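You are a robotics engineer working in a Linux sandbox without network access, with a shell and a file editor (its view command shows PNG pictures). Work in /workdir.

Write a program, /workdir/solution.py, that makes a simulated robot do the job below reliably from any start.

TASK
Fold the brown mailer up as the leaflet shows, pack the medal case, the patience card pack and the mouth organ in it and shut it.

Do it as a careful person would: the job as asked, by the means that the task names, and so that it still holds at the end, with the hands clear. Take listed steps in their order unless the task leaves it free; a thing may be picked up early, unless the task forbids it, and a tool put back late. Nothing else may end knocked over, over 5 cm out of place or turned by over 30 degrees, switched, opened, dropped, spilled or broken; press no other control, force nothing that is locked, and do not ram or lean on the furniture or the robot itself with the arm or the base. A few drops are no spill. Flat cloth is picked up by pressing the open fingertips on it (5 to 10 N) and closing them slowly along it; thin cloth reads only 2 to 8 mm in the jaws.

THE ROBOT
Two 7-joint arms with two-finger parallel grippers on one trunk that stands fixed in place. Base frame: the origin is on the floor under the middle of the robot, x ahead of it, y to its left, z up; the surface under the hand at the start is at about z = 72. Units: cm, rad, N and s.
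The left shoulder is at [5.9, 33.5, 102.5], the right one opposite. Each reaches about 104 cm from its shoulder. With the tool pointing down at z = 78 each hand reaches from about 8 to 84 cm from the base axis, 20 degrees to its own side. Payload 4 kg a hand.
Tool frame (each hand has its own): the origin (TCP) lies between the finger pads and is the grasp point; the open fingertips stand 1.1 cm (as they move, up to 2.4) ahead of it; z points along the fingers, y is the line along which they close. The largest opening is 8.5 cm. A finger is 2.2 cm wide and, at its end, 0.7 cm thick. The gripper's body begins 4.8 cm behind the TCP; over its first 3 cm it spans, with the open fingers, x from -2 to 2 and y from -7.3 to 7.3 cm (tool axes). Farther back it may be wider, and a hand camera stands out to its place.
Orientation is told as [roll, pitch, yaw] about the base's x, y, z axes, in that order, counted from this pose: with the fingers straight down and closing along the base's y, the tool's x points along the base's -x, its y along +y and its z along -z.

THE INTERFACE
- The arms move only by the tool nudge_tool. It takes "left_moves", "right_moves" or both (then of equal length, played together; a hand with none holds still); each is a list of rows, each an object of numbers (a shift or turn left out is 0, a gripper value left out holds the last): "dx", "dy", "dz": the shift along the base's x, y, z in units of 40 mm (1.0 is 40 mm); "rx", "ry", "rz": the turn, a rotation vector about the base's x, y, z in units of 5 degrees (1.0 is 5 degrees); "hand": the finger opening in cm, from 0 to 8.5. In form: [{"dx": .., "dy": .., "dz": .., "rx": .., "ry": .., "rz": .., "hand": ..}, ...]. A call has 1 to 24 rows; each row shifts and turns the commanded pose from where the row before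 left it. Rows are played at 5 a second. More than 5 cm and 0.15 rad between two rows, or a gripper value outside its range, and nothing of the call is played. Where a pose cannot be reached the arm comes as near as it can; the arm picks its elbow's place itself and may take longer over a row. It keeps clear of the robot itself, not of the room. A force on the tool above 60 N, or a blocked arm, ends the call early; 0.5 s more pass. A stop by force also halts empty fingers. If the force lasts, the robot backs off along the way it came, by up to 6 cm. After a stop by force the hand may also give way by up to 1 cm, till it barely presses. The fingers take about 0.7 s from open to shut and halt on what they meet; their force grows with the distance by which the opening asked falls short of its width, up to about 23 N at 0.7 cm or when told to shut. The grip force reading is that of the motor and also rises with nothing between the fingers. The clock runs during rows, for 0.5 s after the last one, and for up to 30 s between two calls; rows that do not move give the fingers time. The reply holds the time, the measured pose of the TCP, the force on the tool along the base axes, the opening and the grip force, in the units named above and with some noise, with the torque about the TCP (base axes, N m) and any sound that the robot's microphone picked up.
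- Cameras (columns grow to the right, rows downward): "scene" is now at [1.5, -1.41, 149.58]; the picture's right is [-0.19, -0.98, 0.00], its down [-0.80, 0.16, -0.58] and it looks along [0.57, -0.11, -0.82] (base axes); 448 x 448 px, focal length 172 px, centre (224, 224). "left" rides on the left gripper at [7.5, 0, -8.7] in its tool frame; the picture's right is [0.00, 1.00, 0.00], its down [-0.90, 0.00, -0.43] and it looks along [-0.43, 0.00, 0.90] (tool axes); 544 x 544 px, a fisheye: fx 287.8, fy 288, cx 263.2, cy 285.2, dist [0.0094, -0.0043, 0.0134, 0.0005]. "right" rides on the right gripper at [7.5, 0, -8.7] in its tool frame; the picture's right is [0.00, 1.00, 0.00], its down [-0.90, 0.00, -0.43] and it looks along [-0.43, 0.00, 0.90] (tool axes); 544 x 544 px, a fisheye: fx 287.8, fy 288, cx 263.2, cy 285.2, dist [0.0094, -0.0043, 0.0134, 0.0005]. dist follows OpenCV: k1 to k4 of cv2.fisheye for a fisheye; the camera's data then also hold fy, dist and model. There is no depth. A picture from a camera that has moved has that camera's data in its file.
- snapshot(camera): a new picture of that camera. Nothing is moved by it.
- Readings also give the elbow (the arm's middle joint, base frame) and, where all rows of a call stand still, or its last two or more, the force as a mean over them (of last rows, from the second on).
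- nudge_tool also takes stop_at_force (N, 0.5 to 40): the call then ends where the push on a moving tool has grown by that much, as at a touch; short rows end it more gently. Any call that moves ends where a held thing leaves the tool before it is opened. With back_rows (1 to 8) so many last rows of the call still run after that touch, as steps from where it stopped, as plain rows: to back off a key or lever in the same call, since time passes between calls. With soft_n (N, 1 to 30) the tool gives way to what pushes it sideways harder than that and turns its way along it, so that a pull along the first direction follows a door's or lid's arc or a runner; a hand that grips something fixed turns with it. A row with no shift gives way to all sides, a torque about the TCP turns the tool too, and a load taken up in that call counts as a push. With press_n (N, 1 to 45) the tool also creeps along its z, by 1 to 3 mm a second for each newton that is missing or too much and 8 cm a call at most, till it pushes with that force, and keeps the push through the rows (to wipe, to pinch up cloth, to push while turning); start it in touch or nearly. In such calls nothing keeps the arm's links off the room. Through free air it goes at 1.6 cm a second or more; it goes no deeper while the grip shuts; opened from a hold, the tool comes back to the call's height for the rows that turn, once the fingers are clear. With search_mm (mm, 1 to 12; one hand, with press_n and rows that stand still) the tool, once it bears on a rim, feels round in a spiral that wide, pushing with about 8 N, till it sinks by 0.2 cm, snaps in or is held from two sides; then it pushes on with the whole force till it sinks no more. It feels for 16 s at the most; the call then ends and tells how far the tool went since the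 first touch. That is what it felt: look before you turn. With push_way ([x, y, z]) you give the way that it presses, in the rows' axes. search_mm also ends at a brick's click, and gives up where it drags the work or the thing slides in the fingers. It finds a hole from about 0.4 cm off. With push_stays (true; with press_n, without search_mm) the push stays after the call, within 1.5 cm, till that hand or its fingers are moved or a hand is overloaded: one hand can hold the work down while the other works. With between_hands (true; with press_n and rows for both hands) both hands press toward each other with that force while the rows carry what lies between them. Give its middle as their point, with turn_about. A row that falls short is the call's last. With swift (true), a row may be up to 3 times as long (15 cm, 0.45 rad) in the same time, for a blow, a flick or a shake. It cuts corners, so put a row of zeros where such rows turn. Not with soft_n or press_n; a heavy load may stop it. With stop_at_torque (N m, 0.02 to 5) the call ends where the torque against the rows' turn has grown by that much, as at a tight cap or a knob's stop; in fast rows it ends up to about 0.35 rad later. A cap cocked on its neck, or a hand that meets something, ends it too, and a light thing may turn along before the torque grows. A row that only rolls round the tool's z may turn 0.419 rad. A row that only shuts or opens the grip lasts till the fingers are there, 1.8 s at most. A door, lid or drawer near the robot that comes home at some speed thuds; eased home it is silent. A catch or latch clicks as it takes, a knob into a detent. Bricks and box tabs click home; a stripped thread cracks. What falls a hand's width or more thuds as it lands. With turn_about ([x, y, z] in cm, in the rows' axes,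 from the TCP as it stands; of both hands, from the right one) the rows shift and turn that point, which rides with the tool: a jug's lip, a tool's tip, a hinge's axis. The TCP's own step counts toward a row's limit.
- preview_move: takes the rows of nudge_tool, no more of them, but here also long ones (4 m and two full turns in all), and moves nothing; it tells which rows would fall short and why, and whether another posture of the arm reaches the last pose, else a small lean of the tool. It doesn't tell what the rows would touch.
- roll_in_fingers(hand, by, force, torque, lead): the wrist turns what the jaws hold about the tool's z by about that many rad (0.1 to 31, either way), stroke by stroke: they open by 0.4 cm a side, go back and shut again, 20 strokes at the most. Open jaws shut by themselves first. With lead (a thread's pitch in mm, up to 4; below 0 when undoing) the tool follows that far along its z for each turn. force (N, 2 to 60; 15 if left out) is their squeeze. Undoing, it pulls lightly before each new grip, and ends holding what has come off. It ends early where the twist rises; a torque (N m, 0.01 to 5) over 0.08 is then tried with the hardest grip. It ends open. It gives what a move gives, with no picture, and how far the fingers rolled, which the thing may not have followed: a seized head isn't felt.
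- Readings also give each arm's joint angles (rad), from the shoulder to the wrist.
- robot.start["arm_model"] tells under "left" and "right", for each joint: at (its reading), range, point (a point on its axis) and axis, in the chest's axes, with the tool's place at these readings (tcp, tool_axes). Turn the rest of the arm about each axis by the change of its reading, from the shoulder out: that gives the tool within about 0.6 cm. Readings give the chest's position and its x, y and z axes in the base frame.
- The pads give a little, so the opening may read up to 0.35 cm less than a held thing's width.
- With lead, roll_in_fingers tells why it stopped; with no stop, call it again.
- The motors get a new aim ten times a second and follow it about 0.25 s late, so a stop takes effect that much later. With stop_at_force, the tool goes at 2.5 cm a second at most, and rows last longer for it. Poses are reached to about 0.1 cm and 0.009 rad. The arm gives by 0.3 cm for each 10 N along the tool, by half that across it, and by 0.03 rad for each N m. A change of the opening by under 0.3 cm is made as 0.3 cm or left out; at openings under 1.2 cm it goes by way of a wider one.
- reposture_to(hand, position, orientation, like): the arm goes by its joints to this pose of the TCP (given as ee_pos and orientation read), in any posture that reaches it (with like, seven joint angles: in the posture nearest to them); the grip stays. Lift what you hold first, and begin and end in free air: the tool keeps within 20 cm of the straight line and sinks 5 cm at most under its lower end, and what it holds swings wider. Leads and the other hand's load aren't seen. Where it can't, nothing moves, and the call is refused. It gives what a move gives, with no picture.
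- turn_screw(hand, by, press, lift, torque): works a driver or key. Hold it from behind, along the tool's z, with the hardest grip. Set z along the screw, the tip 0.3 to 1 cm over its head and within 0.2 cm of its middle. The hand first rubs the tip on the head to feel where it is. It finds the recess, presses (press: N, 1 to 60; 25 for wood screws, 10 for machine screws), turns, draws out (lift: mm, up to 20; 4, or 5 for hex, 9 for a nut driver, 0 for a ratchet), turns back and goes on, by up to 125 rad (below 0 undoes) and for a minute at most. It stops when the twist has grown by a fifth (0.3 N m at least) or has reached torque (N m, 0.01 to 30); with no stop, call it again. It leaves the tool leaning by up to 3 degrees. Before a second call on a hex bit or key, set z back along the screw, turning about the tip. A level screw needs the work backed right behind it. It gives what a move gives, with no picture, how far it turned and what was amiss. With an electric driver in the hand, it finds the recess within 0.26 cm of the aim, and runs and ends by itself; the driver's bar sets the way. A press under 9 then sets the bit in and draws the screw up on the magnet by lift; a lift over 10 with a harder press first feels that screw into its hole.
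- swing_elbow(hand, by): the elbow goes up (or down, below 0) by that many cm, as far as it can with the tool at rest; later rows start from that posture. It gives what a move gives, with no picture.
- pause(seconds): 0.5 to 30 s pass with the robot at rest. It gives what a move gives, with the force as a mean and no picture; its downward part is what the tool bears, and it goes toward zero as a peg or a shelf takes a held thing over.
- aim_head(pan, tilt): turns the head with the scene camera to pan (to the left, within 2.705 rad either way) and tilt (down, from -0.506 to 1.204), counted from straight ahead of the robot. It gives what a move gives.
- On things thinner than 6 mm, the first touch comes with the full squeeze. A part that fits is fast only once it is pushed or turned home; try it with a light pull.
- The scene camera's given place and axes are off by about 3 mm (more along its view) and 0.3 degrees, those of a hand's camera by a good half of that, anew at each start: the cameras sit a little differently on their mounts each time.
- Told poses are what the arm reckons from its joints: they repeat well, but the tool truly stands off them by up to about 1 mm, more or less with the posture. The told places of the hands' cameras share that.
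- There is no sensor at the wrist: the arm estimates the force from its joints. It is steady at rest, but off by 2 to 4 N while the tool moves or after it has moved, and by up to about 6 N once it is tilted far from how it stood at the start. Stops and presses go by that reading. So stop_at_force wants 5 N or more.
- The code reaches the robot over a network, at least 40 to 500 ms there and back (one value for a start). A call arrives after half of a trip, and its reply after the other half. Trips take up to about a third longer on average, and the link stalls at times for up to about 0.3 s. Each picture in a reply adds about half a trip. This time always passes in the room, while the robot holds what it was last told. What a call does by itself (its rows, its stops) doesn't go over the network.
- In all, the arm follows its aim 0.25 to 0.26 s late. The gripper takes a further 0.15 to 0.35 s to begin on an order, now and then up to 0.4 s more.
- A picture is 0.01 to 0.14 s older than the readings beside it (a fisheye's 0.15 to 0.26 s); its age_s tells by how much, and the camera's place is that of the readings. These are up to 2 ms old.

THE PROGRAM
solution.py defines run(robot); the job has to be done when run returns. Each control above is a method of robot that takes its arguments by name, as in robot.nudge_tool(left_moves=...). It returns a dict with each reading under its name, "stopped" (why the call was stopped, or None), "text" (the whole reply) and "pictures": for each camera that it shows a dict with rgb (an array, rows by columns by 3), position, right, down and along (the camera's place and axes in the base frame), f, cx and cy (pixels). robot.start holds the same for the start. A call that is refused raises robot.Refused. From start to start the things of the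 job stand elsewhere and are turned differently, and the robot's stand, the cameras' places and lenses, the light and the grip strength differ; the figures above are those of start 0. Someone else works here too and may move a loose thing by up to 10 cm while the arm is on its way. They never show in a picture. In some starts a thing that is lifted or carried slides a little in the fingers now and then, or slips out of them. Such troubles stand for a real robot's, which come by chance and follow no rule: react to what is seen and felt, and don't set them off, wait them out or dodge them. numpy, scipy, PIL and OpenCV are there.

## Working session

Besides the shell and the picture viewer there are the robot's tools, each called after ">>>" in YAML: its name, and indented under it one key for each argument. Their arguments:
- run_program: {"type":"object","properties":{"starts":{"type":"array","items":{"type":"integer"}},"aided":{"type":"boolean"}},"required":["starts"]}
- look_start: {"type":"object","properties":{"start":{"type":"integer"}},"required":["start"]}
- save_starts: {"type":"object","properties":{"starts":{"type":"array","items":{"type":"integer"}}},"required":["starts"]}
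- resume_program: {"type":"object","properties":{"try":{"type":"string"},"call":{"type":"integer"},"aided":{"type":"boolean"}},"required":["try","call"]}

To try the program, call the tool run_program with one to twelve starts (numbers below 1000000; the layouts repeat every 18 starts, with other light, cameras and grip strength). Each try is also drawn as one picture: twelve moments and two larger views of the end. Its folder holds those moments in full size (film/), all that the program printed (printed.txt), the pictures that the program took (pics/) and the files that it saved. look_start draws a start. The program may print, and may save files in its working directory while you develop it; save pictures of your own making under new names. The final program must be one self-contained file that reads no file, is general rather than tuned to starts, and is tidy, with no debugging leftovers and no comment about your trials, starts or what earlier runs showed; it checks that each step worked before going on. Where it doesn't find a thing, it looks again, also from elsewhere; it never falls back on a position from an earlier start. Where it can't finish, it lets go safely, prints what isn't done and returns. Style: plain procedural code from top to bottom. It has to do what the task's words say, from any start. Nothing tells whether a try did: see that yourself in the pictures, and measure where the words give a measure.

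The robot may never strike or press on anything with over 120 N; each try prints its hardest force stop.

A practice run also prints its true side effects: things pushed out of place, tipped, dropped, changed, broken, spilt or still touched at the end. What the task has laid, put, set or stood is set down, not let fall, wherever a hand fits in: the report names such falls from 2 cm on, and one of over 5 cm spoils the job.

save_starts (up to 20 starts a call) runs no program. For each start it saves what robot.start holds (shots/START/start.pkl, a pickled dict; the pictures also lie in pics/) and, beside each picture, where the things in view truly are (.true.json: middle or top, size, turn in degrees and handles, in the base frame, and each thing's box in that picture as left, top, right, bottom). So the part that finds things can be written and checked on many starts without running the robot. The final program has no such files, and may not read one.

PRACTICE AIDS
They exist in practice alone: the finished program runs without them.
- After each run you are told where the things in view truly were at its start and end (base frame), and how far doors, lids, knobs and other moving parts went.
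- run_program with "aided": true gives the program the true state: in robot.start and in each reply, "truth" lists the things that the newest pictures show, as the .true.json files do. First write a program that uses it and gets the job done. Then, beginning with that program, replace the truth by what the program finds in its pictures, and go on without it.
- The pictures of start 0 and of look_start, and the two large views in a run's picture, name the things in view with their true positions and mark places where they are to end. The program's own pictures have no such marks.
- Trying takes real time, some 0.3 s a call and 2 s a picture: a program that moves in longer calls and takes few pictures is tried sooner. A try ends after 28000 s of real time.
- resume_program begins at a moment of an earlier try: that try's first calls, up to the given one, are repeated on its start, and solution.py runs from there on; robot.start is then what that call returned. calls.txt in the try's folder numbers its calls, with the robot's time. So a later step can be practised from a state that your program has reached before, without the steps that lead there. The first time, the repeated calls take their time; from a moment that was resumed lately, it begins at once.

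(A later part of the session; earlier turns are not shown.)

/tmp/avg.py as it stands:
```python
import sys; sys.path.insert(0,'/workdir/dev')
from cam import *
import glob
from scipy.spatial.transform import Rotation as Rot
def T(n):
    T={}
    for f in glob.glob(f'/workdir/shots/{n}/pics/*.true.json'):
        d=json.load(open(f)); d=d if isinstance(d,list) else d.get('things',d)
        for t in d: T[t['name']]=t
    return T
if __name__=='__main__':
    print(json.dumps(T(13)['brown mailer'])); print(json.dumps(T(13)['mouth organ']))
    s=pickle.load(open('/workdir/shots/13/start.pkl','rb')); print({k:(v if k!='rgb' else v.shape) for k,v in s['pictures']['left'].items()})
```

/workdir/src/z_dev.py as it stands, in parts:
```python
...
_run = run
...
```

>>> resume_program:
  try: "049_start1"
  call: 118
  aided: true

```text
start 1: the program ran to its end; ended at 351 s after 24 calls; force stops 0; side effects: post box flap is still touched; picture: runs/056_start1/film.png
truly, at the start (base frame, cm): brown mailer middle [60.1, 22.2, 72.1], turned -80.0 degrees; medal case middle [70.7, -26.1, 74.0], turned -113.0 degrees; brown mailer inside top [60.5, 22.2, 72.3], turned -80.0 degrees; patience card pack middle [61.6, -22.4, 74.0], turned -127.0 degrees; mouth organ middle [53.4, -17.6, 74.1], turned -111.0 degrees; brown mailer front wall middle [50.7, 20.5, 72.1], turned to 0.0 degrees (shut 90.0, open 0.0); yellow job board middle [61.8, -21.9, 72.6], turned -117.0 degrees; brown mailer left front ear middle [48.7, 32.5, 72.1], turned to -0.0 degrees (shut 90.0, open 0.0); brown mailer right front ear middle [52.9, 8.6, 72.1], turned to -0.0 degrees (shut 90.0, open 0.0); brown mailer left outer wall middle [57.7, 35.5, 72.1], turned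 to -0.0 degrees (shut 90.0, open 0.0); brown mailer right outer wall middle [62.4, 8.9, 72.1], turned to -0.0 degrees (shut 90.0, open 0.0); brown mailer left wall top middle [57.0, 39.4, 72.1], turned to 0.0 degrees (shut 90.0, open 0.0); brown mailer back wall middle [69.5, 23.9, 72.1], turned to -0.0 degrees (shut 90.0, open 0.0); brown mailer right wall top middle [63.1, 5.0, 72.1], turned to 0.0 degrees (shut 90.0, open 0.0); brown mailer left inner wall middle [56.3, 43.3, 72.1], turned to 0.0 degrees (shut 90.0, open 0.0); brown mailer left back ear middle [67.2, 35.8, 72.1], turned to 0.0 degrees (shut 90.0, open 0.0)
truly, at the end (base frame, cm): brown mailer middle [54.2, 28.3, 72.2], turned -138.0 degrees; brown mailer inside top [54.4, 28.0, 72.3], turned -138.0 degrees; patience card pack middle [61.6, -22.4, 74.0], turned -127.0 degrees; mouth organ middle [53.4, -17.6, 74.1], turned -111.0 degrees; brown mailer tuck flap middle [58.3, 23.7, 94.2], turned to 0.5 degrees (shut 90.0, open 0.0); brown mailer right lid wing middle [49.8, 16.1, 85.2], turned to 0.2 degrees (shut 90.0, open 0.0); brown mailer lid middle [58.3, 23.7, 85.2], turned to 1.1 degrees (shut 90.0, open 0.0); brown mailer right wall top middle [47.1, 22.0, 79.5], turned to 82.4 degrees (shut 90.0, open 0.0); brown mailer left lid wing middle [66.8, 31.4, 85.2], turned to -1.1 degrees (shut 90.0, open 0.0); brown mailer right inner wall middle [47.4, 22.2, 75.9], turned to 97.0 degrees (shut 90.0, open 0.0); brown mailer right outer wall middle [46.8, 21.7, 75.8], turned to 89.7 degrees (shut 90.0, open 0.0); brown mailer right front ear middle [44.8, 24.5, 75.8], turned to 89.5 degrees (shut 90.0, open 0.0); brown mailer right back ear middle [49.3, 19.5, 75.7], turned to 89.5 degrees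 (shut 90.0, open 0.0); brown mailer back wall middle [58.2, 23.9, 75.8], turned to 88.3 degrees (shut 90.0, open 0.0); brown mailer front wall middle [50.1, 32.8, 75.8], turned to 87.9 degrees (shut 90.0, open 0.0); brown mailer left back ear middle [63.8, 32.5, 75.7], turned to 80.9 degrees (shut 90.0, open 0.0)
truly, parts that move: brown mailer front wall turns from 90 (shut) to 0 (open) degrees: 0 at the start, 0 to 92.6 on the way, 87.9 at the end; brown mailer left front ear turns from 90 (shut) to 0 (open) degrees: -0 at the start, -0 to 84.3 on the way, 83.8 at the end; brown mailer right front ear turns from 90 (shut) to 0 (open) degrees: -0 at the start, -9.7 to 151.2 on the way, 89.5 at the end; brown mailer left outer wall turns from 90 (shut) to 0 (open) degrees: -0 at the start, -7.6 to 0.5 on the way, 0.4 at the end; brown mailer right outer wall turns from 90 (shut) to 0 (open) degrees: -0 at the start, -0 to 90.1 on the way, 89.7 at the end; brown mailer left wall top turns from 90 (shut) to 0 (open) degrees: 0 at the start, 0 to 5.5 on the way, 0.9 at the end; brown mailer back wall turns from 90 (shut) to 0 (open) degrees: -0 at the start, -0 to 108.6 on the way, 88.3 at the end; brown mailer right wall top turns from 90 (shut) to 0 (open) degrees: 0 at the start, 0 to 96.6 on the way, 82.4 at the end
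```

```bash
cd /workdir; cat runs/056*/log.txt | cut -c1-200
```

```text
m [0.1,0.2,0,83.0,87.3] 0.1,0,0 tilt 0 t=330 |l e[0,0,0] F[0,0,1] g0.3 |r e[0,0,-0.1] F[-1,2,1] g6.1
m [84.2,6.7,6.1,88.9,88.6] 0.2,-0.1,0 tilt 0 t=333 |l e[0,0,0] F[0,1,1] g0.3 |r e[0,-0.1,-0.1] F[0,2,0] g6.1
m [89.9,96.1,60.7,89.6,89.6] 0.1,0.1,0 tilt 0 t=336 |l e[0,0,0] F[-2,-2,2] g0.3 |r e[0.1,0,0.1] F[1,2,3] g6.1
m [89.8,96.6,60.5,89.5,89.5] 0.1,0.1,0 tilt 0 t=337 |l e[0,0,0] F[-1,-2,2] g0.3 |r e[0,0,-0.1] F[0,2,1] g5.0
m [90.1,72.1,108.0,89.7,89.7] 0.1,-0.2,0 tilt 0 t=339 |l e[0.1,0.1,0.1] F[2,2,4] g0.3 |r e[-0.1,0,0.2] F[-2,1,4] g0.9
m [89.7,79.4,100.9,89.5,89.5] 0.1,0.4,0 tilt 1 t=340 |l e[-0.1,-0.1,0] F[-1,-1,2] g0.3 |r e[0.1,0,0] F[2,4,0] g1.6
NOTE mv ['heard: click, click']
m [89.7,81.6,98.7,89.5,89.5] 0.1,0.4,0 tilt 0 t=342 |l e[-0.1,-0.2,0] F[-1,-2,2] g0.3 |r e[0.1,0.1,0.2] F[3,4,2] g1.6
m [89.7,82.0,97.4,89.5,89.5] 0.1,-0.1,0 tilt 0 t=343 |l e[0,0,0] F[2,0,3] g0.3 |r e[-0.1,0,0] F[0,1,0] g3.0
m [89.7,82.0,97.4,89.5,89.5] 0.1,-0.1,0 tilt 0 t=345 |l e[0,0,0] F[1,-1,3] g0.3 |r e[0,-0.1,0] F[1,3,-1] g3.0
m [89.7,82.0,97.4,89.5,89.5] 0.1,-0.1,0 tilt 0 t=347 |l e[0,0,0] F[1,-1,3] g0.3 |r e[0,0,0] F[0,2,-1] g0
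m [89.7,82.4,97.0,89.5,89.5] 0.1,-0.1,0 tilt 0 t=349 |l e[0,0,0] F[0,-1,2] g0.3 |r e[-0.1,0,-0.1] F[0,1,-2] g0
m [89.7,82.4,97.0,89.5,89.5] 0,0,0 tilt 0 t=350 |l e[0,0,0] F[0,-1,1] g0.3 |r e[0,-0.1,0] F[0,2,0] g0
edge 39.8 cpu 1
```

```bash
cd /workdir; ./mk <<'E'
_run(robot)
E
python3 dev/dry3.py 1 2>&1 | tail -3
```

```text
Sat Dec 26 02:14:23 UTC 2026
148 t=360 n=10 l:42-45  
149 t=362 n=5 l:43-50  
The mailer is folded, packed and shut.
```

>>> run_program:
  starts: [8,9,10,11,12,13]
  aided: true

```text
start 8: the program ran to its end; ended at 594 s after 293 calls; force stops 0; side effects: none; picture: runs/057_start8/film.png
truly, at the start (base frame, cm): brown mailer middle [52.1, 16.7, 72.1], turned -113.0 degrees; medal case middle [55.5, -25.0, 74.0], turned 106.0 degrees; brown mailer inside top [52.5, 16.5, 72.3], turned -113.0 degrees; patience card pack middle [64.9, -22.1, 74.0], turned 92.0 degrees; mouth organ middle [74.3, -20.6, 74.1], turned 108.0 degrees; brown mailer back wall middle [60.9, 12.9, 72.1], turned to -0.0 degrees (shut 90.0, open 0.0); brown mailer front wall middle [43.4, 20.4, 72.1], turned to 0.0 degrees (shut 90.0, open 0.0); brown mailer right outer wall middle [46.8, 4.3, 72.1], turned to -0.0 degrees (shut 90.0, open 0.0); brown mailer right back ear middle [56.0, 1.8, 72.1], turned to 0.0 degrees (shut 90.0, open 0.0); brown mailer right front ear middle [38.7, 9.2, 72.1], turned to -0.0 degrees (shut 90.0, open 0.0); brown mailer left outer wall middle [57.5, 29.1, 72.1], turned to -0.0 degrees (shut 90.0, open 0.0); brown mailer right wall top middle [45.2, 0.6, 72.1], turned to 0.0 degrees (shut 90.0, open 0.0); brown mailer left back ear middle [65.6, 24.1, 72.1], turned to 0.0 degrees (shut 90.0, open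 0.0); brown mailer left front ear middle [48.3, 31.5, 72.1], turned to -0.0 degrees (shut 90.0, open 0.0); yellow job board middle [65.0, -22.5, 72.6], turned 102.0 degrees; brown mailer lid middle [69.6, 9.2, 72.1], turned to -0.0 degrees (shut 90.0, open 0.0)
truly, at the end (base frame, cm): mouth organ middle [48.1, 7.9, 72.9], turned 180.0 degrees; brown mailer lid middle [48.9, 20.2, 79.3], turned to 91.1 degrees (shut 90.0, open 0.0); brown mailer left wall top middle [48.7, 29.7, 79.5], turned to 83.6 degrees (shut 90.0, open 0.0); brown mailer right wall top middle [49.0, 10.7, 79.5], turned to 81.6 degrees (shut 90.0, open 0.0); brown mailer tuck flap middle [43.2, 20.1, 75.9], turned to 88.6 degrees (shut 90.0, open 0.0); brown mailer front wall middle [42.9, 20.1, 75.8], turned to 89.9 degrees (shut 90.0, open 0.0); brown mailer left lid wing middle [48.9, 28.8, 76.6], turned to 93.4 degrees (shut 90.0, open 0.0); brown mailer back wall middle [54.7, 20.3, 75.8], turned to 90.3 degrees (shut 90.0, open 0.0); brown mailer left inner wall middle [48.7, 29.4, 75.9], turned to 95.8 degrees (shut 90.0, open 0.0); brown mailer right inner wall middle [49.0, 11.1, 76.0], turned to 97.8 degrees (shut 90.0, open 0.0); brown mailer left outer wall middle [48.6, 30.1, 75.8], turned to 89.7 degrees (shut 90.0, open 0.0); brown mailer right outer wall middle [49.0, 10.4, 75.8], turned to 89.7 degrees (shut 90.0, open 0.0); yellow job board middle [65.0, -22.5, 72.6], turned 102.0 degrees
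truly, parts that move: brown mailer back wall turns from 90 (shut) to 0 (open) degrees: -0 at the start, -0 to 134.4 on the way, 90.3 at the end; brown mailer front wall turns from 90 (shut) to 0 (open) degrees: 0 at the start, 0 to 146 on the way, 89.9 at the end; brown mailer right outer wall turns from 90 (shut) to 0 (open) degrees: -0 at the start, -0 to 89.9 on the way, 89.7 at the end; brown mailer right back ear turns from 90 (shut) to 0 (open) degrees: 0 at the start, -0.4 to 146.8 on the way, 89.5 at the end; brown mailer right front ear turns from 90 (shut) to 0 (open) degrees: -0 at the start, -25.9 to 146.1 on the way, 89.5 at the end; brown mailer left outer wall turns from 90 (shut) to 0 (open) degrees: -0 at the start, -0.1 to 90.1 on the way, 89.7 at the end; brown mailer right wall top turns from 90 (shut) to 0 (open) degrees: 0 at the start, 0 to 92.3 on the way, 81.6 at the end; brown mailer left back ear turns from 90 (shut) to 0 (open) degrees: 0 at the start, -0.4 to 143.2 on the way, 89.5 at the end

start 9: the program ran to its end; ended at 585 s after 273 calls; force stops 0; side effects: none; picture: runs/057_start9/film.png
truly, at the start (base frame, cm): brown mailer middle [56.6, 16.0, 72.1], turned -105.0 degrees; medal case middle [61.2, -18.1, 74.0], turned 77.0 degrees; brown mailer inside top [57.0, 15.9, 72.3], turned -105.0 degrees; patience card pack middle [70.9, -20.2, 74.0], turned 63.0 degrees; mouth organ middle [79.8, -23.5, 74.1], turned 79.0 degrees; brown mailer front wall middle [47.4, 18.4, 72.1], turned to 0.0 degrees (shut 90.0, open 0.0); brown mailer left front ear middle [50.6, 30.1, 72.1], turned to -0.0 degrees (shut 90.0, open 0.0); brown mailer left outer wall middle [60.0, 29.0, 72.1], turned to -0.0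 degrees (shut 90.0, open 0.0); brown mailer left wall top middle [61.1, 32.9, 72.1], turned to 0.0 degrees (shut 90.0, open 0.0); brown mailer right front ear middle [44.4, 6.6, 72.1], turned to -0.0 degrees (shut 90.0, open 0.0); brown mailer left inner wall middle [62.1, 36.7, 72.1], turned to 0.0 degrees (shut 90.0, open 0.0); brown mailer back wall middle [65.8, 13.5, 72.1], turned to -0.0 degrees (shut 90.0, open 0.0); brown mailer right inner wall middle [51.1, -4.7, 72.1], turned to 0.0 degrees (shut 90.0, open 0.0); brown mailer left back ear middle [68.8, 25.3, 72.1], turned to 0.0 degrees (shut 90.0, open 0.0); brown mailer right outer wall middle [53.1, 2.9, 72.1], turned to -0.0 degrees (shut 90.0, open 0.0); yellow job board middle [70.7, -20.7, 72.6], turned 73.0 degrees
truly, at the end (base frame, cm): mouth organ middle [49.3, 20.1, 73.2], turned 1.0 degrees; brown mailer lid middle [49.0, 20.2, 80.9], turned to 75.7 degrees (shut 90.0, open 0.0); brown mailer tuck flap middle [43.2, 20.0, 79.0], turned to 100.6 degrees (shut 90.0, open 0.0); brown mailer left wall top middle [48.3, 29.7, 79.5], turned to 83.2 degrees (shut 90.0, open 0.0); brown mailer right wall top middle [48.9, 10.7, 79.5], turned to 83.3 degrees (shut 90.0, open 0.0); brown mailer left lid wing middle [48.0, 28.6, 78.3], turned to 95.9 degrees (shut 90.0, open 0.0); brown mailer right lid wing middle [48.6, 11.8, 78.3], turned to 96.8 degrees (shut 90.0, open 0.0); brown mailer front wall middle [42.7, 20.0, 75.8], turned to 89.9 degrees (shut 90.0, open 0.0); brown mailer back wall middle [54.5, 20.4, 75.8], turned to 89.6 degrees (shut 90.0, open 0.0); brown mailer left inner wall middle [48.3, 29.3, 75.9], turned to 96.2 degrees (shut 90.0, open 0.0); brown mailer left outer wall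 middle [48.3, 30.0, 75.8], turned to 89.7 degrees (shut 90.0, open 0.0); brown mailer right outer wall middle [49.0, 10.3, 75.8], turned to 89.7 degrees (shut 90.0, open 0.0); yellow job board middle [70.7, -20.7, 72.6], turned 73.0 degrees
truly, parts that move: brown mailer front wall turns from 90 (shut) to 0 (open) degrees: 0 at the start, 0 to 147.3 on the way, 89.9 at the end; brown mailer left front ear turns from 90 (shut) to 0 (open) degrees: -0 at the start, -27.9 to 145.4 on the way, 89.5 at the end; brown mailer left outer wall turns from 90 (shut) to 0 (open) degrees: -0 at the start, -0.1 to 90 on the way, 89.7 at the end; brown mailer left wall top turns from 90 (shut) to 0 (open) degrees: 0 at the start, 0 to 98.7 on the way, 83.2 at the end; brown mailer right front ear turns from 90 (shut) to 0 (open) degrees: -0 at the start, -27.9 to 149.1 on the way, 89.5 at the end; brown mailer left inner wall turns from 90 (shut) to 0 (open) degrees: 0 at the start, 0 to 108.7 on the way, 96.2 at the end; brown mailer back wall turns from 90 (shut) to 0 (open) degrees: -0 at the start, -0 to 134.5 on the way, 89.6 at the end; brown mailer right inner wall turns from 90 (shut) to 0 (open) degrees: 0 at the start, 0 to 108.3 on the way, 96.1 at the end

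start 10: the program ran to its end; ended at 819 s after 269 calls; force stops 0; side effects: none; picture: runs/057_start10/film.png
truly, at the start (base frame, cm): brown mailer middle [57.8, 9.6, 72.1], turned -71.0 degrees; medal case middle [61.2, -31.9, 74.0], turned 115.0 degrees; brown mailer inside top [58.2, 9.7, 72.3], turned -71.0 degrees; patience card pack middle [70.0, -27.6, 74.0], turned 101.0 degrees; mouth organ middle [79.1, -24.7, 74.1], turned 117.0 degrees; brown mailer left outer wall middle [53.5, 22.3, 72.1], turned to -0.0 degrees (shut 90.0, open 0.0); yellow job board middle [70.2, -28.1, 72.6], turned 111.0 degrees; brown mailer left front ear middle [45.0, 18.0, 72.1], turned to -0.0 degrees (shut 90.0, open 0.0); brown mailer front wall middle [48.8, 6.5, 72.1], turned to 0.0 degrees (shut 90.0, open 0.0); brown mailer left wall top middle [52.2, 26.1, 72.1], turned to 0.0 degrees (shut 90.0, open 0.0); brown mailer left back ear middle [62.8, 24.1, 72.1], turned to 0.0 degrees (shut 90.0, open 0.0); brown mailer back wall middle [66.9, 12.6, 72.1], turned to -0.0 degrees (shut 90.0, open 0.0); brown mailer left inner wall middle [50.9, 29.8, 72.1], turned to 0.0 degrees (shut 90.0, open 0.0); brown mailer right front ear middle [52.9, -5.0, 72.1], turned to -0.0 degrees (shut 90.0, open 0.0); brown mailer right outer wall middle [62.2, -3.2, 72.1], turned to -0.0 degrees (shut 90.0, open 0.0); brown mailer right inner wall middle [64.8, -10.7, 72.1], turned to 0.0 degrees (shut 90.0, open 0.0)
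truly, at the end (base frame, cm): brown mailer middle [43.2, 13.8, 72.2], turned -48.0 degrees; medal case middle [61.2, -31.9, 74.0], turned 115.0 degrees; brown mailer inside top [43.4, 14.1, 72.3], turned -48.0 degrees; patience card pack middle [70.0, -27.6, 74.0], turned 101.0 degrees; mouth organ middle [79.1, -24.7, 74.1], turned 117.0 degrees; brown mailer left lid wing middle [49.6, 35.0, 72.2], turned to 0.3 degrees (shut 90.0, open 0.0); brown mailer right front ear middle [44.3, -1.5, 72.2], turned to 0.1 degrees (shut 90.0, open 0.0); brown mailer left back ear middle [42.0, 29.2, 72.2], turned to -0.6 degrees (shut 90.0, open 0.0); brown mailer left inner wall middle [28.8, 29.7, 71.9], turned to 0.0 degrees (shut 90.0, open 0.0); brown mailer left wall top middle [31.4, 26.8, 72.0], turned to 0.0 degrees (shut 90.0, open 0.0); brown mailer right inner wall middle [57.5, -2.1, 72.2], turned to 0.0 degrees (shut 90.0, open 0.0); brown mailer right wall top middle [54.9, 0.9, 72.2], turned to 0.0 degrees (shut 90.0, open 0.0); brown mailer left outer wall middle [34.1, 23.9, 72.1], turned to -1.7 degrees (shut 90.0, open 0.0); brown mailer right outer wall middle [52.2, 3.8, 72.2], turned to 0.0 degrees (shut 90.0, open 0.0); brown mailer front wall middle [36.1, 7.5, 72.2], turned to 0.0 degrees (shut 90.0, open 0.0); brown mailer lid middle [57.2, 26.5, 72.2], turned to -0.5 degrees (shut 90.0, open 0.0)
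truly, parts that move: brown mailer left outer wall turns from 90 (shut) to 0 (open) degrees: -0 at the start, -2.5 to -0 on the way, -1.7 at the end; brown mailer left front ear turns from 90 (shut) to 0 (open) degrees: -0 at the start, -0 to -0 on the way, 0 at the end; brown mailer front wall turns from 90 (shut) to 0 (open) degrees: 0 at the start, 0 to 0 on the way, 0 at the end; brown mailer left wall top turns from 90 (shut) to 0 (open) degrees: 0 at the start, 0 to 0 on the way, 0 at the end; brown mailer left back ear turns from 90 (shut) to 0 (open) degrees: 0 at the start, -0.7 to 0.1 on the way, -0.6 at the end; brown mailer back wall turns from 90 (shut) to 0 (open) degrees: -0 at the start, -0.1 to 0.2 on the way, 0.2 at the end; brown mailer left inner wall turns from 90 (shut) to 0 (open) degrees: 0 at the start, 0 to 0 on the way, 0 at the end; brown mailer right front ear turns from 90 (shut) to 0 (open) degrees: -0 at the start, -0 to 0.1 on the way, 0.1 at the end

start 11: the program ran to its end; ended at 684 s after 315 calls; force stops 0; side effects: none; picture: runs/057_start11/film.png
truly, at the start (base frame, cm): brown mailer middle [59.6, 22.3, 72.1], turned -76.0 degrees; medal case middle [50.8, -24.0, 74.0], turned 66.0 degrees; brown mailer inside top [60.0, 22.4, 72.3], turned -76.0 degrees; patience card pack middle [59.8, -27.9, 74.0], turned 52.0 degrees; mouth organ middle [67.9, -32.9, 74.1], turned 68.0 degrees; yellow job board middle [59.6, -28.3, 72.6], turned 62.0 degrees; brown mailer front wall middle [50.4, 20.0, 72.1], turned to 0.0 degrees (shut 90.0, open 0.0); brown mailer left front ear middle [47.5, 31.8, 72.1], turned to -0.0 degrees (shut 90.0, open 0.0); brown mailer left outer wall middle [56.3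, 35.4, 72.1], turned to -0.0 degrees (shut 90.0, open 0.0); brown mailer right front ear middle [53.4, 8.2, 72.1], turned to -0.0 degrees (shut 90.0, open 0.0); brown mailer left wall top middle [55.4, 39.3, 72.1], turned to 0.0 degrees (shut 90.0, open 0.0); brown mailer right outer wall middle [62.9, 9.2, 72.1], turned to -0.0 degrees (shut 90.0, open 0.0); brown mailer back wall middle [68.9, 24.6, 72.1], turned to -0.0 degrees (shut 90.0, open 0.0); brown mailer left inner wall middle [54.4, 43.1, 72.1], turned to 0.0 degrees (shut 90.0, open 0.0); brown mailer left back ear middle [65.8, 36.4, 72.1], turned to 0.0 degrees (shut 90.0, open 0.0); brown mailer right wall top middle [63.9, 5.3, 72.1], turned to 0.0 degrees (shut 90.0, open 0.0)
truly, at the end (base frame, cm): brown mailer lid middle [48.3, 19.9, 79.3], turned to 91.0 degrees (shut 90.0, open 0.0); brown mailer left wall top middle [48.3, 29.4, 79.5], turned to 86.2 degrees (shut 90.0, open 0.0); brown mailer right wall top middle [48.1, 10.4, 79.5], turned to 84.4 degrees (shut 90.0, open 0.0); brown mailer tuck flap middle [42.6, 20.0, 75.8], turned to 88.6 degrees (shut 90.0, open 0.0); brown mailer front wall middle [42.3, 20.0, 75.8], turned to 89.8 degrees (shut 90.0, open 0.0); brown mailer left lid wing middle [48.5, 28.5, 76.6], turned to 92.0 degrees (shut 90.0, open 0.0); brown mailer left inner wall middle [48.3, 29.0, 75.9], turned to 93.3 degrees (shut 90.0, open 0.0); brown mailer back wall middle [54.0, 19.8, 75.8], turned to 90.5 degrees (shut 90.0, open 0.0); brown mailer left outer wall middle [48.3, 29.8, 75.8], turned to 89.6 degrees (shut 90.0, open 0.0); brown mailer right inner wall middle [48.1, 10.8, 75.9], turned to 95.0 degrees (shut 90.0, open 0.0); brown mailer right outer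 wall middle [48.0, 10.1, 75.8], turned to 89.7 degrees (shut 90.0, open 0.0); yellow job board middle [59.6, -28.3, 72.6], turned 62.0 degrees
truly, parts that move: brown mailer front wall turns from 90 (shut) to 0 (open) degrees: 0 at the start, 0 to 147.1 on the way, 89.8 at the end; brown mailer left front ear turns from 90 (shut) to 0 (open) degrees: -0 at the start, -27.9 to 148.5 on the way, 89.5 at the end; brown mailer left outer wall turns from 90 (shut) to 0 (open) degrees: -0 at the start, -0.1 to 90.1 on the way, 89.6 at the end; brown mailer right front ear turns from 90 (shut) to 0 (open) degrees: -0 at the start, -27.9 to 150.1 on the way, 89.5 at the end; brown mailer left wall top turns from 90 (shut) to 0 (open) degrees: 0 at the start, 0 to 98.9 on the way, 86.2 at the end; brown mailer right outer wall turns from 90 (shut) to 0 (open) degrees: -0 at the start, -0 to 90 on the way, 89.7 at the end; brown mailer back wall turns from 90 (shut) to 0 (open) degrees: -0 at the start, -0 to 134.5 on the way, 90.5 at the end; brown mailer left inner wall turns from 90 (shut) to 0 (open) degrees: 0 at the start, 0 to 99.4 on the way, 93.3 at the end

start 12: the program ran to its end; ended at 569 s after 273 calls; force stops 0; side effects: none; picture: runs/057_start12/film.png
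truly, at the start (base frame, cm): brown mailer middle [60.1, 23.2, 72.1], turned -67.0 degrees; medal case middle [62.0, -8.2, 74.0], turned -1.0 degrees; brown mailer inside top [60.4, 23.4, 72.3], turned -67.0 degrees; patience card pack middle [62.1, -18.0, 74.0], turned -15.0 degrees; mouth organ middle [60.9, -27.5, 74.1], turned 1.0 degrees; yellow job board middle [61.6, -18.0, 72.6], turned -5.0 degrees; brown mailer left front ear middle [46.6, 30.6, 72.1], turned to -0.0 degrees (shut 90.0, open 0.0); brown mailer left outer wall middle [54.7, 35.6, 72.1], turned to -0.0 degrees (shut 90.0, open 0.0); brown mailer front wall middle [51.3, 19.4, 72.1], turned to 0.0 degrees (shut 90.0, open 0.0); brown mailer left wall top middle [53.1, 39.2, 72.1], turned to 0.0 degrees (shut 90.0, open 0.0); brown mailer left inner wall middle [51.6, 42.8, 72.1], turned to 0.0 degrees (shut 90.0, open 0.0); brown mailer left back ear middle [63.9, 38.1, 72.1], turned to 0.0 degrees (shut 90.0, open 0.0); brown mailer right front ear middle [56.3, 8.3, 72.1], turned to -0.0 degrees (shut 90.0, open 0.0); brown mailer back wall middle [68.8, 27.0, 72.1], turned to -0.0 degrees (shut 90.0, open 0.0); brown mailer right inner wall middle [68.6, 3.6, 72.1], turned to 0.0 degrees (shut 90.0, open 0.0); brown mailer right wall top middle [67.0, 7.2, 72.1], turned to 0.0 degrees (shut 90.0, open 0.0)
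truly, at the end (base frame, cm): brown mailer lid middle [48.3, 20.3, 79.3], turned to 91.3 degrees (shut 90.0, open 0.0); brown mailer left wall top middle [48.3, 29.8, 79.5], turned to 83.4 degrees (shut 90.0, open 0.0); brown mailer right wall top middle [48.1, 10.7, 79.5], turned to 83.3 degrees (shut 90.0, open 0.0); brown mailer tuck flap middle [42.6, 20.3, 75.8], turned to 88.4 degrees (shut 90.0, open 0.0); brown mailer front wall middle [42.3, 20.3, 75.8], turned to 90.0 degrees (shut 90.0, open 0.0); brown mailer left lid wing middle [48.5, 28.8, 76.6], turned to 94.1 degrees (shut 90.0, open 0.0); brown mailer back wall middle [54.1, 20.2, 75.8], turned to 90.4 degrees (shut 90.0, open 0.0); brown mailer left inner wall middle [48.3, 29.4, 75.9], turned to 96.0 degrees (shut 90.0, open 0.0); brown mailer right inner wall middle [48.1, 11.1, 75.9], turned to 96.1 degrees (shut 90.0, open 0.0); brown mailer left outer wall middle [48.3, 30.1, 75.8], turned to 89.7 degrees (shut 90.0, open 0.0); brown mailer right outer wall middle [48.1, 10.4, 75.8], turned to 89.7 degrees (shut 90.0, open 0.0); yellow job board middle [61.6, -18.0, 72.6], turned -5.0 degrees
truly, parts that move: brown mailer left front ear turns from 90 (shut) to 0 (open) degrees: -0 at the start, -27.9 to 146.2 on the way, 89.5 at the end; brown mailer left outer wall turns from 90 (shut) to 0 (open) degrees: -0 at the start, -0.1 to 90.1 on the way, 89.7 at the end; brown mailer front wall turns from 90 (shut) to 0 (open) degrees: 0 at the start, 0 to 147 on the way, 90 at the end; brown mailer left wall top turns from 90 (shut) to 0 (open) degrees: 0 at the start, 0 to 98.4 on the way, 83.4 at the end; brown mailer left inner wall turns from 90 (shut) to 0 (open) degrees: 0 at the start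, 0 to 109 on the way, 96 at the end; brown mailer left back ear turns from 90 (shut) to 0 (open) degrees: 0 at the start, -0.4 to 141.1 on the way, 89.5 at the end; brown mailer right front ear turns from 90 (shut) to 0 (open) degrees: -0 at the start, -27.9 to 151 on the way, 89.5 at the end; brown mailer back wall turns from 90 (shut) to 0 (open) degrees: -0 at the start, -0 to 134.4 on the way, 90.4 at the end

start 13: the program ran to its end; ended at 534 s after 213 calls; force stops 0; side effects: none; picture: runs/057_start13/film.png
truly, at the start (base frame, cm): brown mailer middle [62.0, 27.9, 72.1], turned -90.0 degrees; medal case middle [68.6, -22.4, 74.0], turned -147.0 degrees; brown mailer inside top [62.4, 27.9, 72.3], turned -90.0 degrees; patience card pack middle [63.1, -14.3, 74.0], turned -161.0 degrees; mouth organ middle [59.0, -5.7, 74.1], turned -145.0 degrees; yellow job board middle [63.6, -14.0, 72.6], turned -151.0 degrees; brown mailer front wall middle [52.5, 27.9, 72.1], turned to 0.0 degrees (shut 90.0, open 0.0); brown mailer right front ear middle [52.6, 15.8, 72.1], turned to -0.0 degrees (shut 90.0, open 0.0); brown mailer right outer wall middle [62.0, 14.4, 72.1], turned to -0.0 degrees (shut 90.0, open 0.0); brown mailer right wall top middle [62.0, 10.4, 72.1], turned to 0.0 degrees (shut 90.0, open 0.0); brown mailer left front ear middle [52.7, 40.0, 72.1], turned to -0.0 degrees (shut 90.0, open 0.0); brown mailer right inner wall middle [62.0, 6.5, 72.1], turned to 0.0 degrees (shut 90.0, open 0.0); brown mailer back wall middle [71.6, 27.9, 72.1], turned to -0.0 degrees (shut 90.0, open 0.0); brown mailer left outer wall middle [62.1, 41.4, 72.1], turned to -0.0 degrees (shut 90.0, open 0.0); brown mailer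 right back ear middle [71.4, 15.7, 72.1], turned to 0.0 degrees (shut 90.0, open 0.0); brown mailer left wall top middle [62.1, 45.4, 72.1], turned to 0.0 degrees (shut 90.0, open 0.0)
truly, at the end (base frame, cm): brown mailer middle [54.9, 28.5, 72.1], turned -138.0 degrees; medal case middle [68.6, -22.4, 74.0], turned -147.0 degrees; brown mailer inside top [55.1, 28.2, 72.3], turned -138.0 degrees; patience card pack middle [63.1, -14.3, 74.0], turned -161.0 degrees; mouth organ middle [59.0, -5.7, 74.1], turned -145.0 degrees; brown mailer front wall middle [50.6, 33.2, 75.7], turned to 82.9 degrees (shut 90.0, open 0.0); brown mailer left front ear middle [59.6, 37.7, 76.0], turned to 85.4 degrees (shut 90.0, open 0.0); brown mailer right front ear middle [45.2, 24.7, 76.0], turned to 84.6 degrees (shut 90.0, open 0.0); brown mailer right inner wall middle [45.7, 20.2, 79.8], turned to 70.4 degrees (shut 90.0, open 0.0); yellow job board middle [63.6, -14.0, 72.6], turned -151.0 degrees; brown mailer right wall top middle [43.6, 18.3, 77.5], turned to 33.0 degrees (shut 90.0, open 0.0); brown mailer right lid wing middle [53.2, 13.2, 84.4], turned to 0.1 degrees (shut 90.0, open 0.0); brown mailer right outer wall middle [45.6, 20.1, 74.7], turned to 43.2 degrees (shut 90.0, open 0.0); brown mailer left back ear middle [65.3, 31.7, 76.3], turned to 80.7 degrees (shut 90.0, open 0.0); brown mailer lid middle [61.7, 20.9, 84.5], turned to 0.8 degrees (shut 90.0, open 0.0); brown mailer left outer wall middle [64.9, 37.5, 72.2], turned to 0.1 degrees (shut 90.0, open 0.0)
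truly, parts that move: brown mailer front wall turns from 90 (shut) to 0 (open) degrees: 0 at the start, 0 to 141.6 on the way, 82.9 at the end; brown mailer right front ear turns from 90 (shut) to 0 (open) degrees: -0 at the start, -13.5 to 146.7 on the way, 84.6 at the end; brown mailer right outer wall turns from 90 (shut) to 0 (open) degrees: -0 at the start, -0 to 90.4 on the way, 43.2 at the end; brown mailer right wall top turns from 90 (shut) to 0 (open) degrees: 0 at the start, 0 to 66.7 on the way, 33 at the end; brown mailer left front ear turns from 90 (shut) to 0 (open) degrees: -0 at the start, -13.5 to 149.1 on the way, 85.4 at the end; brown mailer right inner wall turns from 90 (shut) to 0 (open) degrees: 0 at the start, 0 to 121.2 on the way, 70.4 at the end; brown mailer back wall turns from 90 (shut) to 0 (open) degrees: -0 at the start, -0 to 134.3 on the way, 70.3 at the end; brown mailer left outer wall turns from 90 (shut) to 0 (open) degrees: -0 at the start, -0.1 to 0.2 on the way, 0.1 at the end
```

```bash
cd /workdir; ./lq 6
```

```text
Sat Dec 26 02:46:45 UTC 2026
== 057_start10 269 819.0 s reposture_to
  [find_blank] 20s [57.8, 9.6, 19.0] was 3.3,12.0,-19 saw -0.1,-0.2,-1 m .02 .11
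  [find_blank] 40s [57.8, 9.6, 19.0] was -0.1,-0.2,-1 saw -0.2,-0.2,-1 m .11 .11
Try 1 failed: the blank could not be brought to the table's edge.
Try 2 failed: the blank could not be brought to the table's edge.
NOTE shove ['left hand out of reach, approached as far as the arm can: row 8 (row 8: joint 4, 7 at its end (1 is at the shoulder); short by 1.2']
NOTE shove ['left hand out of reach, approached as far as the arm can: row 1 (row 1: joint 4 at its end (1 is at the shoulder); short by 3.9 cm']
Try 3 failed: the blank could not be brought to the table's edge.
Try 4 failed: the blank could not be brought to the table's edge.
Stopped: four tries have failed. Not done: the front wall, the back wall, the left front ear, the left back ear, the right front ear, the right back ear, the right side wall, the left side wall, packing the medal case, packing the
== 057_start11 315 683.6 s snapshot
  [find_blank] 19s [59.6, 22.3, 14.0] was -2.6,0.3,-14 saw 0.3,0.7,-0 m .02 .11
  [find_blank] 37s [59.6, 22.3, 14.0] was 0.3,0.7,-0 saw 0.2,0.8,-0 m .11 .11
  [shove] 90s [48.5, 24.1, 26.0] was 0.3,0.8,-1 saw 0,0.8,-1 m .14 .14
  [fold_front_wall] 126s [48.8, 24.3, 26.0] was -0.4,0.8,-1 saw -0.4,-0.1,-0 m .14 .14 FW=86>86
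NOTE lock_side_wall ['heard: click, click', 'stopped in row 1 (right hand): the held thing left the tool; the commanded pose is now the measured one']
FAILED a side wall has not clicked home t=354 |l e[-0.1,-0.1,0] F[-1,1,0] g0.3 |r e[0,0,0] F[1,-1,1] g0
Try 1 failed: a side wall has not clicked home.
  [fold_wing] 648s [49.1, 19.9, -1.0] was -0.1,0.5,0 saw 0.3,1.1,0 m .25 LW=92>92
  [tuck_lid] 663s [49.1, 19.9, -1.0] was 0.1,0.9,0 saw 0.1,1.1,0 m .42
The mailer is folded, packed and shut.
== 057_start12 273 569.1 s snapshot
The mailer is folded, packed and shut.
== 057_start13 213 534.0 s reposture_to
  [fold_front_wall] 112s [48.9, 33.2, 26.0] was -0.9,0.1,4 saw 0.2,-0.1,0 m .19 .19 FW=82>82
FAILED a side wall has not clicked home t=277 |l e[0,0,0] F[-1,-3,2] g0.3 |r e[-0.1,0,-0.1] F[0,1,-3] g0
Try 1 failed: a side wall has not clicked home.
FAILED a side wall has not clicked home t=366 |l e[0,0,0] F[-1,-3,2] g0.3 |r e[-0.1,-0.1,0.1] F[-2,0,-5] g0
Try 2 failed: a side wall has not clicked home.
  [attempt] 396s [53.8, 28.8, 313.0] was 0.7,0.1,-2 saw -0.9,0.3,0 m .11 .09 BW=74>58
  [take_front_wall] 418s [53.8, 28.8, 313.0] was -0.9,0.3,0 saw -0.2,0.1,0 m .13 .13
FAILED a side wall has not clicked home t=460 |l e[0,0,0] F[1,-2,2] g0.3 |r e[0,-0.1,0] F[-1,2,-7] g0
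Try 3 failed: a side wall has not clicked home.
  [attempt] 489s [53.9, 29.0, 312.0] was 0.7,-0.2,-1 saw -0.7,0.3,2 m .11 .09 BW=74>86
  [take_front_wall] 508s [53.9, 29.0, 312.0] was -0.7,0.3,2 saw -0.2,-0.6,0 m .09 .10
FAILED the flap is not between the fingers t=524 |l e[-0.1,0.1,0] F[0,-3,1] g0 |r e[0,0,0] F[-1,-1,-4] g0
Try 4 failed: the flap is not between the fingers.
Stopped: four tries have failed. Not done: the right side wall, the left side wall, packing the medal case, packing the patience card pack, packing the mouth organ, the flap, the right wing, the left wing, shutting the lid.
== 057_start8 293 594.0 s snapshot
   <gene medal [55.5, -25.0, 74.0] 106.0 tilt 0 m0.36 off 9.7,3.9,-14 z1.2
FAILED the patience card pack is not between the fingers t=394 |l e[0,0,0] F[2,1,0] g4.0 |r e[0,0,0] F[-1,3,0] g0
Try 1 failed: the patience card pack is not between the fingers.
   <gene mouth [74.3, -20.6, 74.1] 108.0 tilt 0 m0.45 off 0.5,0.2,-0 z1.2
NOTE put_in ['stopped in row 4 (right hand): the held thing left the tool; the commanded pose is now the measured one']
   check mouth [48.1, 7.9, 72.9] 180.0 tilt 0 m0.18 off 3.2,12.0,0 z0.3
  [fold_wing] 530s [49.6, 20.2, 0.0] was -0.1,0.3,1 saw 0.3,0.4,1 m .28 RW=98>65
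The mailer is folded, packed and shut.
== 057_start9 273 584.5 s snapshot
   <gene mouth [79.8, -23.5, 74.1] 79.0 tilt 0 m0.32 off 0.5,0.1,-0 z1.2
   slid_ mouth [49.0, 20.4, 82.0] 1.0 tilt 4 m0.28 off -1.2,2.4,0 z9.2
  [fold_wing] 523s [49.5, 20.0, 1.0] was -0.2,0.2,1 saw 0.1,0.1,2 m .29 RW=97>81
  [tuck_lid] 584s [48.6, 20.2, 2.0] was 0.9,0,0 saw 0,0.1,0 m .30 L=76>86
The mailer is folded, packed and shut.
```

```bash
cd /workdir; for s in 8 9; do echo == $s; sed -n '/stand_for/,$p' runs/057_start$s/log.txt | cut -c1-190; done
```

```text
== 8
  [stand_for_packing] 329s [49.2, 20.2, 0.0] was 0,-0.2,0 saw -0.2,-0.2,0 m .29 
   <gene medal [55.5, -25.0, 74.0] 106.0 tilt 0 m0.36 off 9.7,3.9,-14 z1.2
  [put_in] 358s [49.2, 20.2, -0.0] was -0.1,-0.2,0 saw 0.2,0.2,0 m .32 
  [put_in] 362s [49.2, 20.2, -0.0] was -0.1,-0.2,0 saw 0.3,-0.1,0 m .21 
   slid_ medal [49.1, 21.1, 82.8] 0.0 tilt 18 m0.44 off 0.1,0.3,0 z10.0
  [check_inside] 375s [49.2, 20.2, 0.0] was 0.1,-0.2,0 saw 0.1,-0.1,-0 m .21 
   check medal [49.4, 24.3, 73.1] 0.0 tilt 0 m0.43 off 0.2,0.1,0 z0.3
   <gene patie [64.9, -22.1, 74.0] 92.0 tilt 0 m0.53 off 0.3,0.2,-0 z1.2
FAILED the patience card pack is not between the fingers t=394 |l e[0,0,0] F[2,1,0] g4.0 |r e[0,0,0] F[-1,3,0] g0
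Try 1 failed: the patience card pack is not between the fingers.
  [attempt] 412s [49.2, 20.2, 0.0] was 0.1,-0.1,0 saw 0.2,0.1,0 m .28 
   <gene patie [57.1, -20.9, 74.0] 87.0 tilt 0 m0.51 off 0.3,0.0,1 z1.2
  [put_in] 436s [49.2, 20.2, 0.0] was 0.2,0.1,0 saw 0.2,0.2,0 m .27 
  [put_in] 440s [49.2, 20.2, 0.0] was 0.2,0.1,0 saw 0.1,0.3,0 m .22 
   slid_ patie [49.6, 19.2, 82.9] 0.0 tilt 18 m0.43 off 0.1,-0.1,1 z10.4
  [check_inside] 451s [49.2, 20.2, 0.0] was 0.2,0.2,0 saw 0.2,0.3,0 m .22 
   check patie [49.4, 16.1, 73.1] 0.0 tilt 0 m0.53 off 0.2,0.2,0 z0.3
   <gene mouth [74.3, -20.6, 74.1] 108.0 tilt 0 m0.45 off 0.5,0.2,-0 z1.2
  [put_in] 474s [49.2, 20.2, -0.0] was 0.2,0.3,0 saw 0.3,0.3,1 m .32 
NOTE put_in ['stopped in row 4 (right hand): the held thing left the tool; the commanded pose is now the measured one']
  [check_inside] 479s [49.2, 20.2, 0.0] was 0.2,0.3,0 saw 0.2,0.2,0 m .21 
   check mouth [48.1, 7.9, 72.9] 180.0 tilt 0 m0.18 off 3.2,12.0,0 z0.3
  [check_inside] 487s [49.2, 20.2, 0.0] was 0.2,0.2,0 saw 0.2,0,0 m .22 
  [take_lid] 495s [49.2, 20.2, 0.0] was 0.2,0.1,0 saw 0.1,0.3,0 m .32 
  [fold_flap] 512s [49.5, 20.2, 0.0] was -0.2,0.1,0 saw 0.1,0.3,1 m .25 F=68>70 
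  [fold_wing] 530s [49.6, 20.2, 0.0] was -0.1,0.3,1 saw 0.3,0.4,1 m .28 RW=98>65 
  [fold_wing] 558s [49.7, 20.2, 1.0] was 0,0.3,0 saw 0.1,-0.1,-0 m .27 LW=94>91 
  [tuck_lid] 572s [49.7, 20.2, 1.0] was 0.1,0.1,-0 saw 0.3,0.2,-0 m .40 
  [tuck_lid] 594s [48.8, 20.2, 1.0] was 1.0,0.1,-0 saw 0.1,0.3,1 m .31 L=91>93 
The mailer is folded, packed and shut.
edge 40.20000000000017 cpu 71
== 9
  [stand_for_packing] 355s [48.9, 20.2, 0.0] was 0,-0.2,0 saw -0.1,0,0 m .29 
   <gene medal [61.2, -18.1, 74.0] 77.0 tilt 0 m0.44 off 0.3,0.0,-0 z1.2
  [put_in] 382s [48.9, 20.2, 0.0] was -0.1,-0.1,0 saw 0,0.2,1 m .33 
  [put_in] 386s [48.9, 20.2, -0.0] was -0.1,-0.1,0 saw 0,0.2,-0 m .15 .15 
   slid_ medal [49.0, 21.1, 82.9] 0.0 tilt 18 m0.45 off 0.1,0.4,-0 z10.0
  [check_inside] 400s [48.9, 20.2, 0.0] was 0,0.1,-0 saw 0,0.2,0 m .16 .16 
   check medal [49.1, 24.5, 73.1] 0.0 tilt 0 m0.32 off 0.1,0.1,-0 z0.3
   <gene patie [70.9, -20.2, 74.0] 63.0 tilt 0 m0.48 off 0.3,-0.1,1 z1.2
  [put_in] 422s [48.9, 20.2, 0.0] was 0,0.1,0 saw 0,0.1,1 m .26 
  [put_in] 426s [48.9, 20.2, 0.0] was 0,0.1,0 saw 0,0.2,1 m .18 .18 
   slid_ patie [49.1, 19.2, 82.9] 0.0 tilt 18 m0.41 off 0.0,-0.1,-0 z10.4
  [check_inside] 441s [48.9, 20.2, 0.0] was 0,0.2,0 saw 0,0.2,0 m .17 .17 
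   check patie [49.1, 16.2, 73.1] 1.0 tilt 0 m0.41 off 0.1,-0.2,-1 z0.3
   <gene mouth [79.8, -23.5, 74.1] 79.0 tilt 0 m0.32 off 0.5,0.1,-0 z1.2
  [put_in] 464s [48.9, 20.2, -0.0] was 0,0.2,0 saw 0.1,0.1,1 m .33 
  [put_in] 468s [48.9, 20.2, -0.0] was 0,0.2,0 saw 0.1,-0.3,0 m .14 .14 
   slid_ mouth [49.0, 20.4, 82.0] 1.0 tilt 4 m0.28 off -1.2,2.4,0 z9.2
NOTE put_in ["stopped in row 9 (right hand): the force on the tool changed by as much as was asked; the commanded pose now lies on the row's lin"]
  [check_inside] 482s [49.5, 20.0, 1.0] was -0.5,0.1,-1 saw 0.1,0.3,0 m .17 .17 
   check mouth [50.2, 20.1, 73.2] 1.0 tilt 0 m0.27 off 0.0,0.1,-1 z0.3
  [take_lid] 490s [49.5, 20.0, 1.0] was -0.2,0.2,-0 saw -0.1,0.2,1 m .29 
  [fold_flap] 506s [49.3, 20.1, 1.0] was 0.1,0.1,0 saw 0,0.1,1 m .25 F=68>65 
  [fold_wing] 523s [49.5, 20.0, 1.0] was -0.2,0.2,1 saw 0.1,0.1,2 m .29 RW=97>81 
  [fold_wing] 549s [49.5, 20.2, 2.0] was 0,0,0 saw 0.1,-0.1,0 m .27 LW=96>91 
  [tuck_lid] 563s [49.5, 20.2, 2.0] was 0,-0.1,0 saw -0.1,0.3,-0 m .41 
  [tuck_lid] 584s [48.6, 20.2, 2.0] was 0.9,0,0 saw 0,0.1,0 m .30 L=76>86 
The mailer is folded, packed and shut.
edge 39.90000000000017 cpu 105
```

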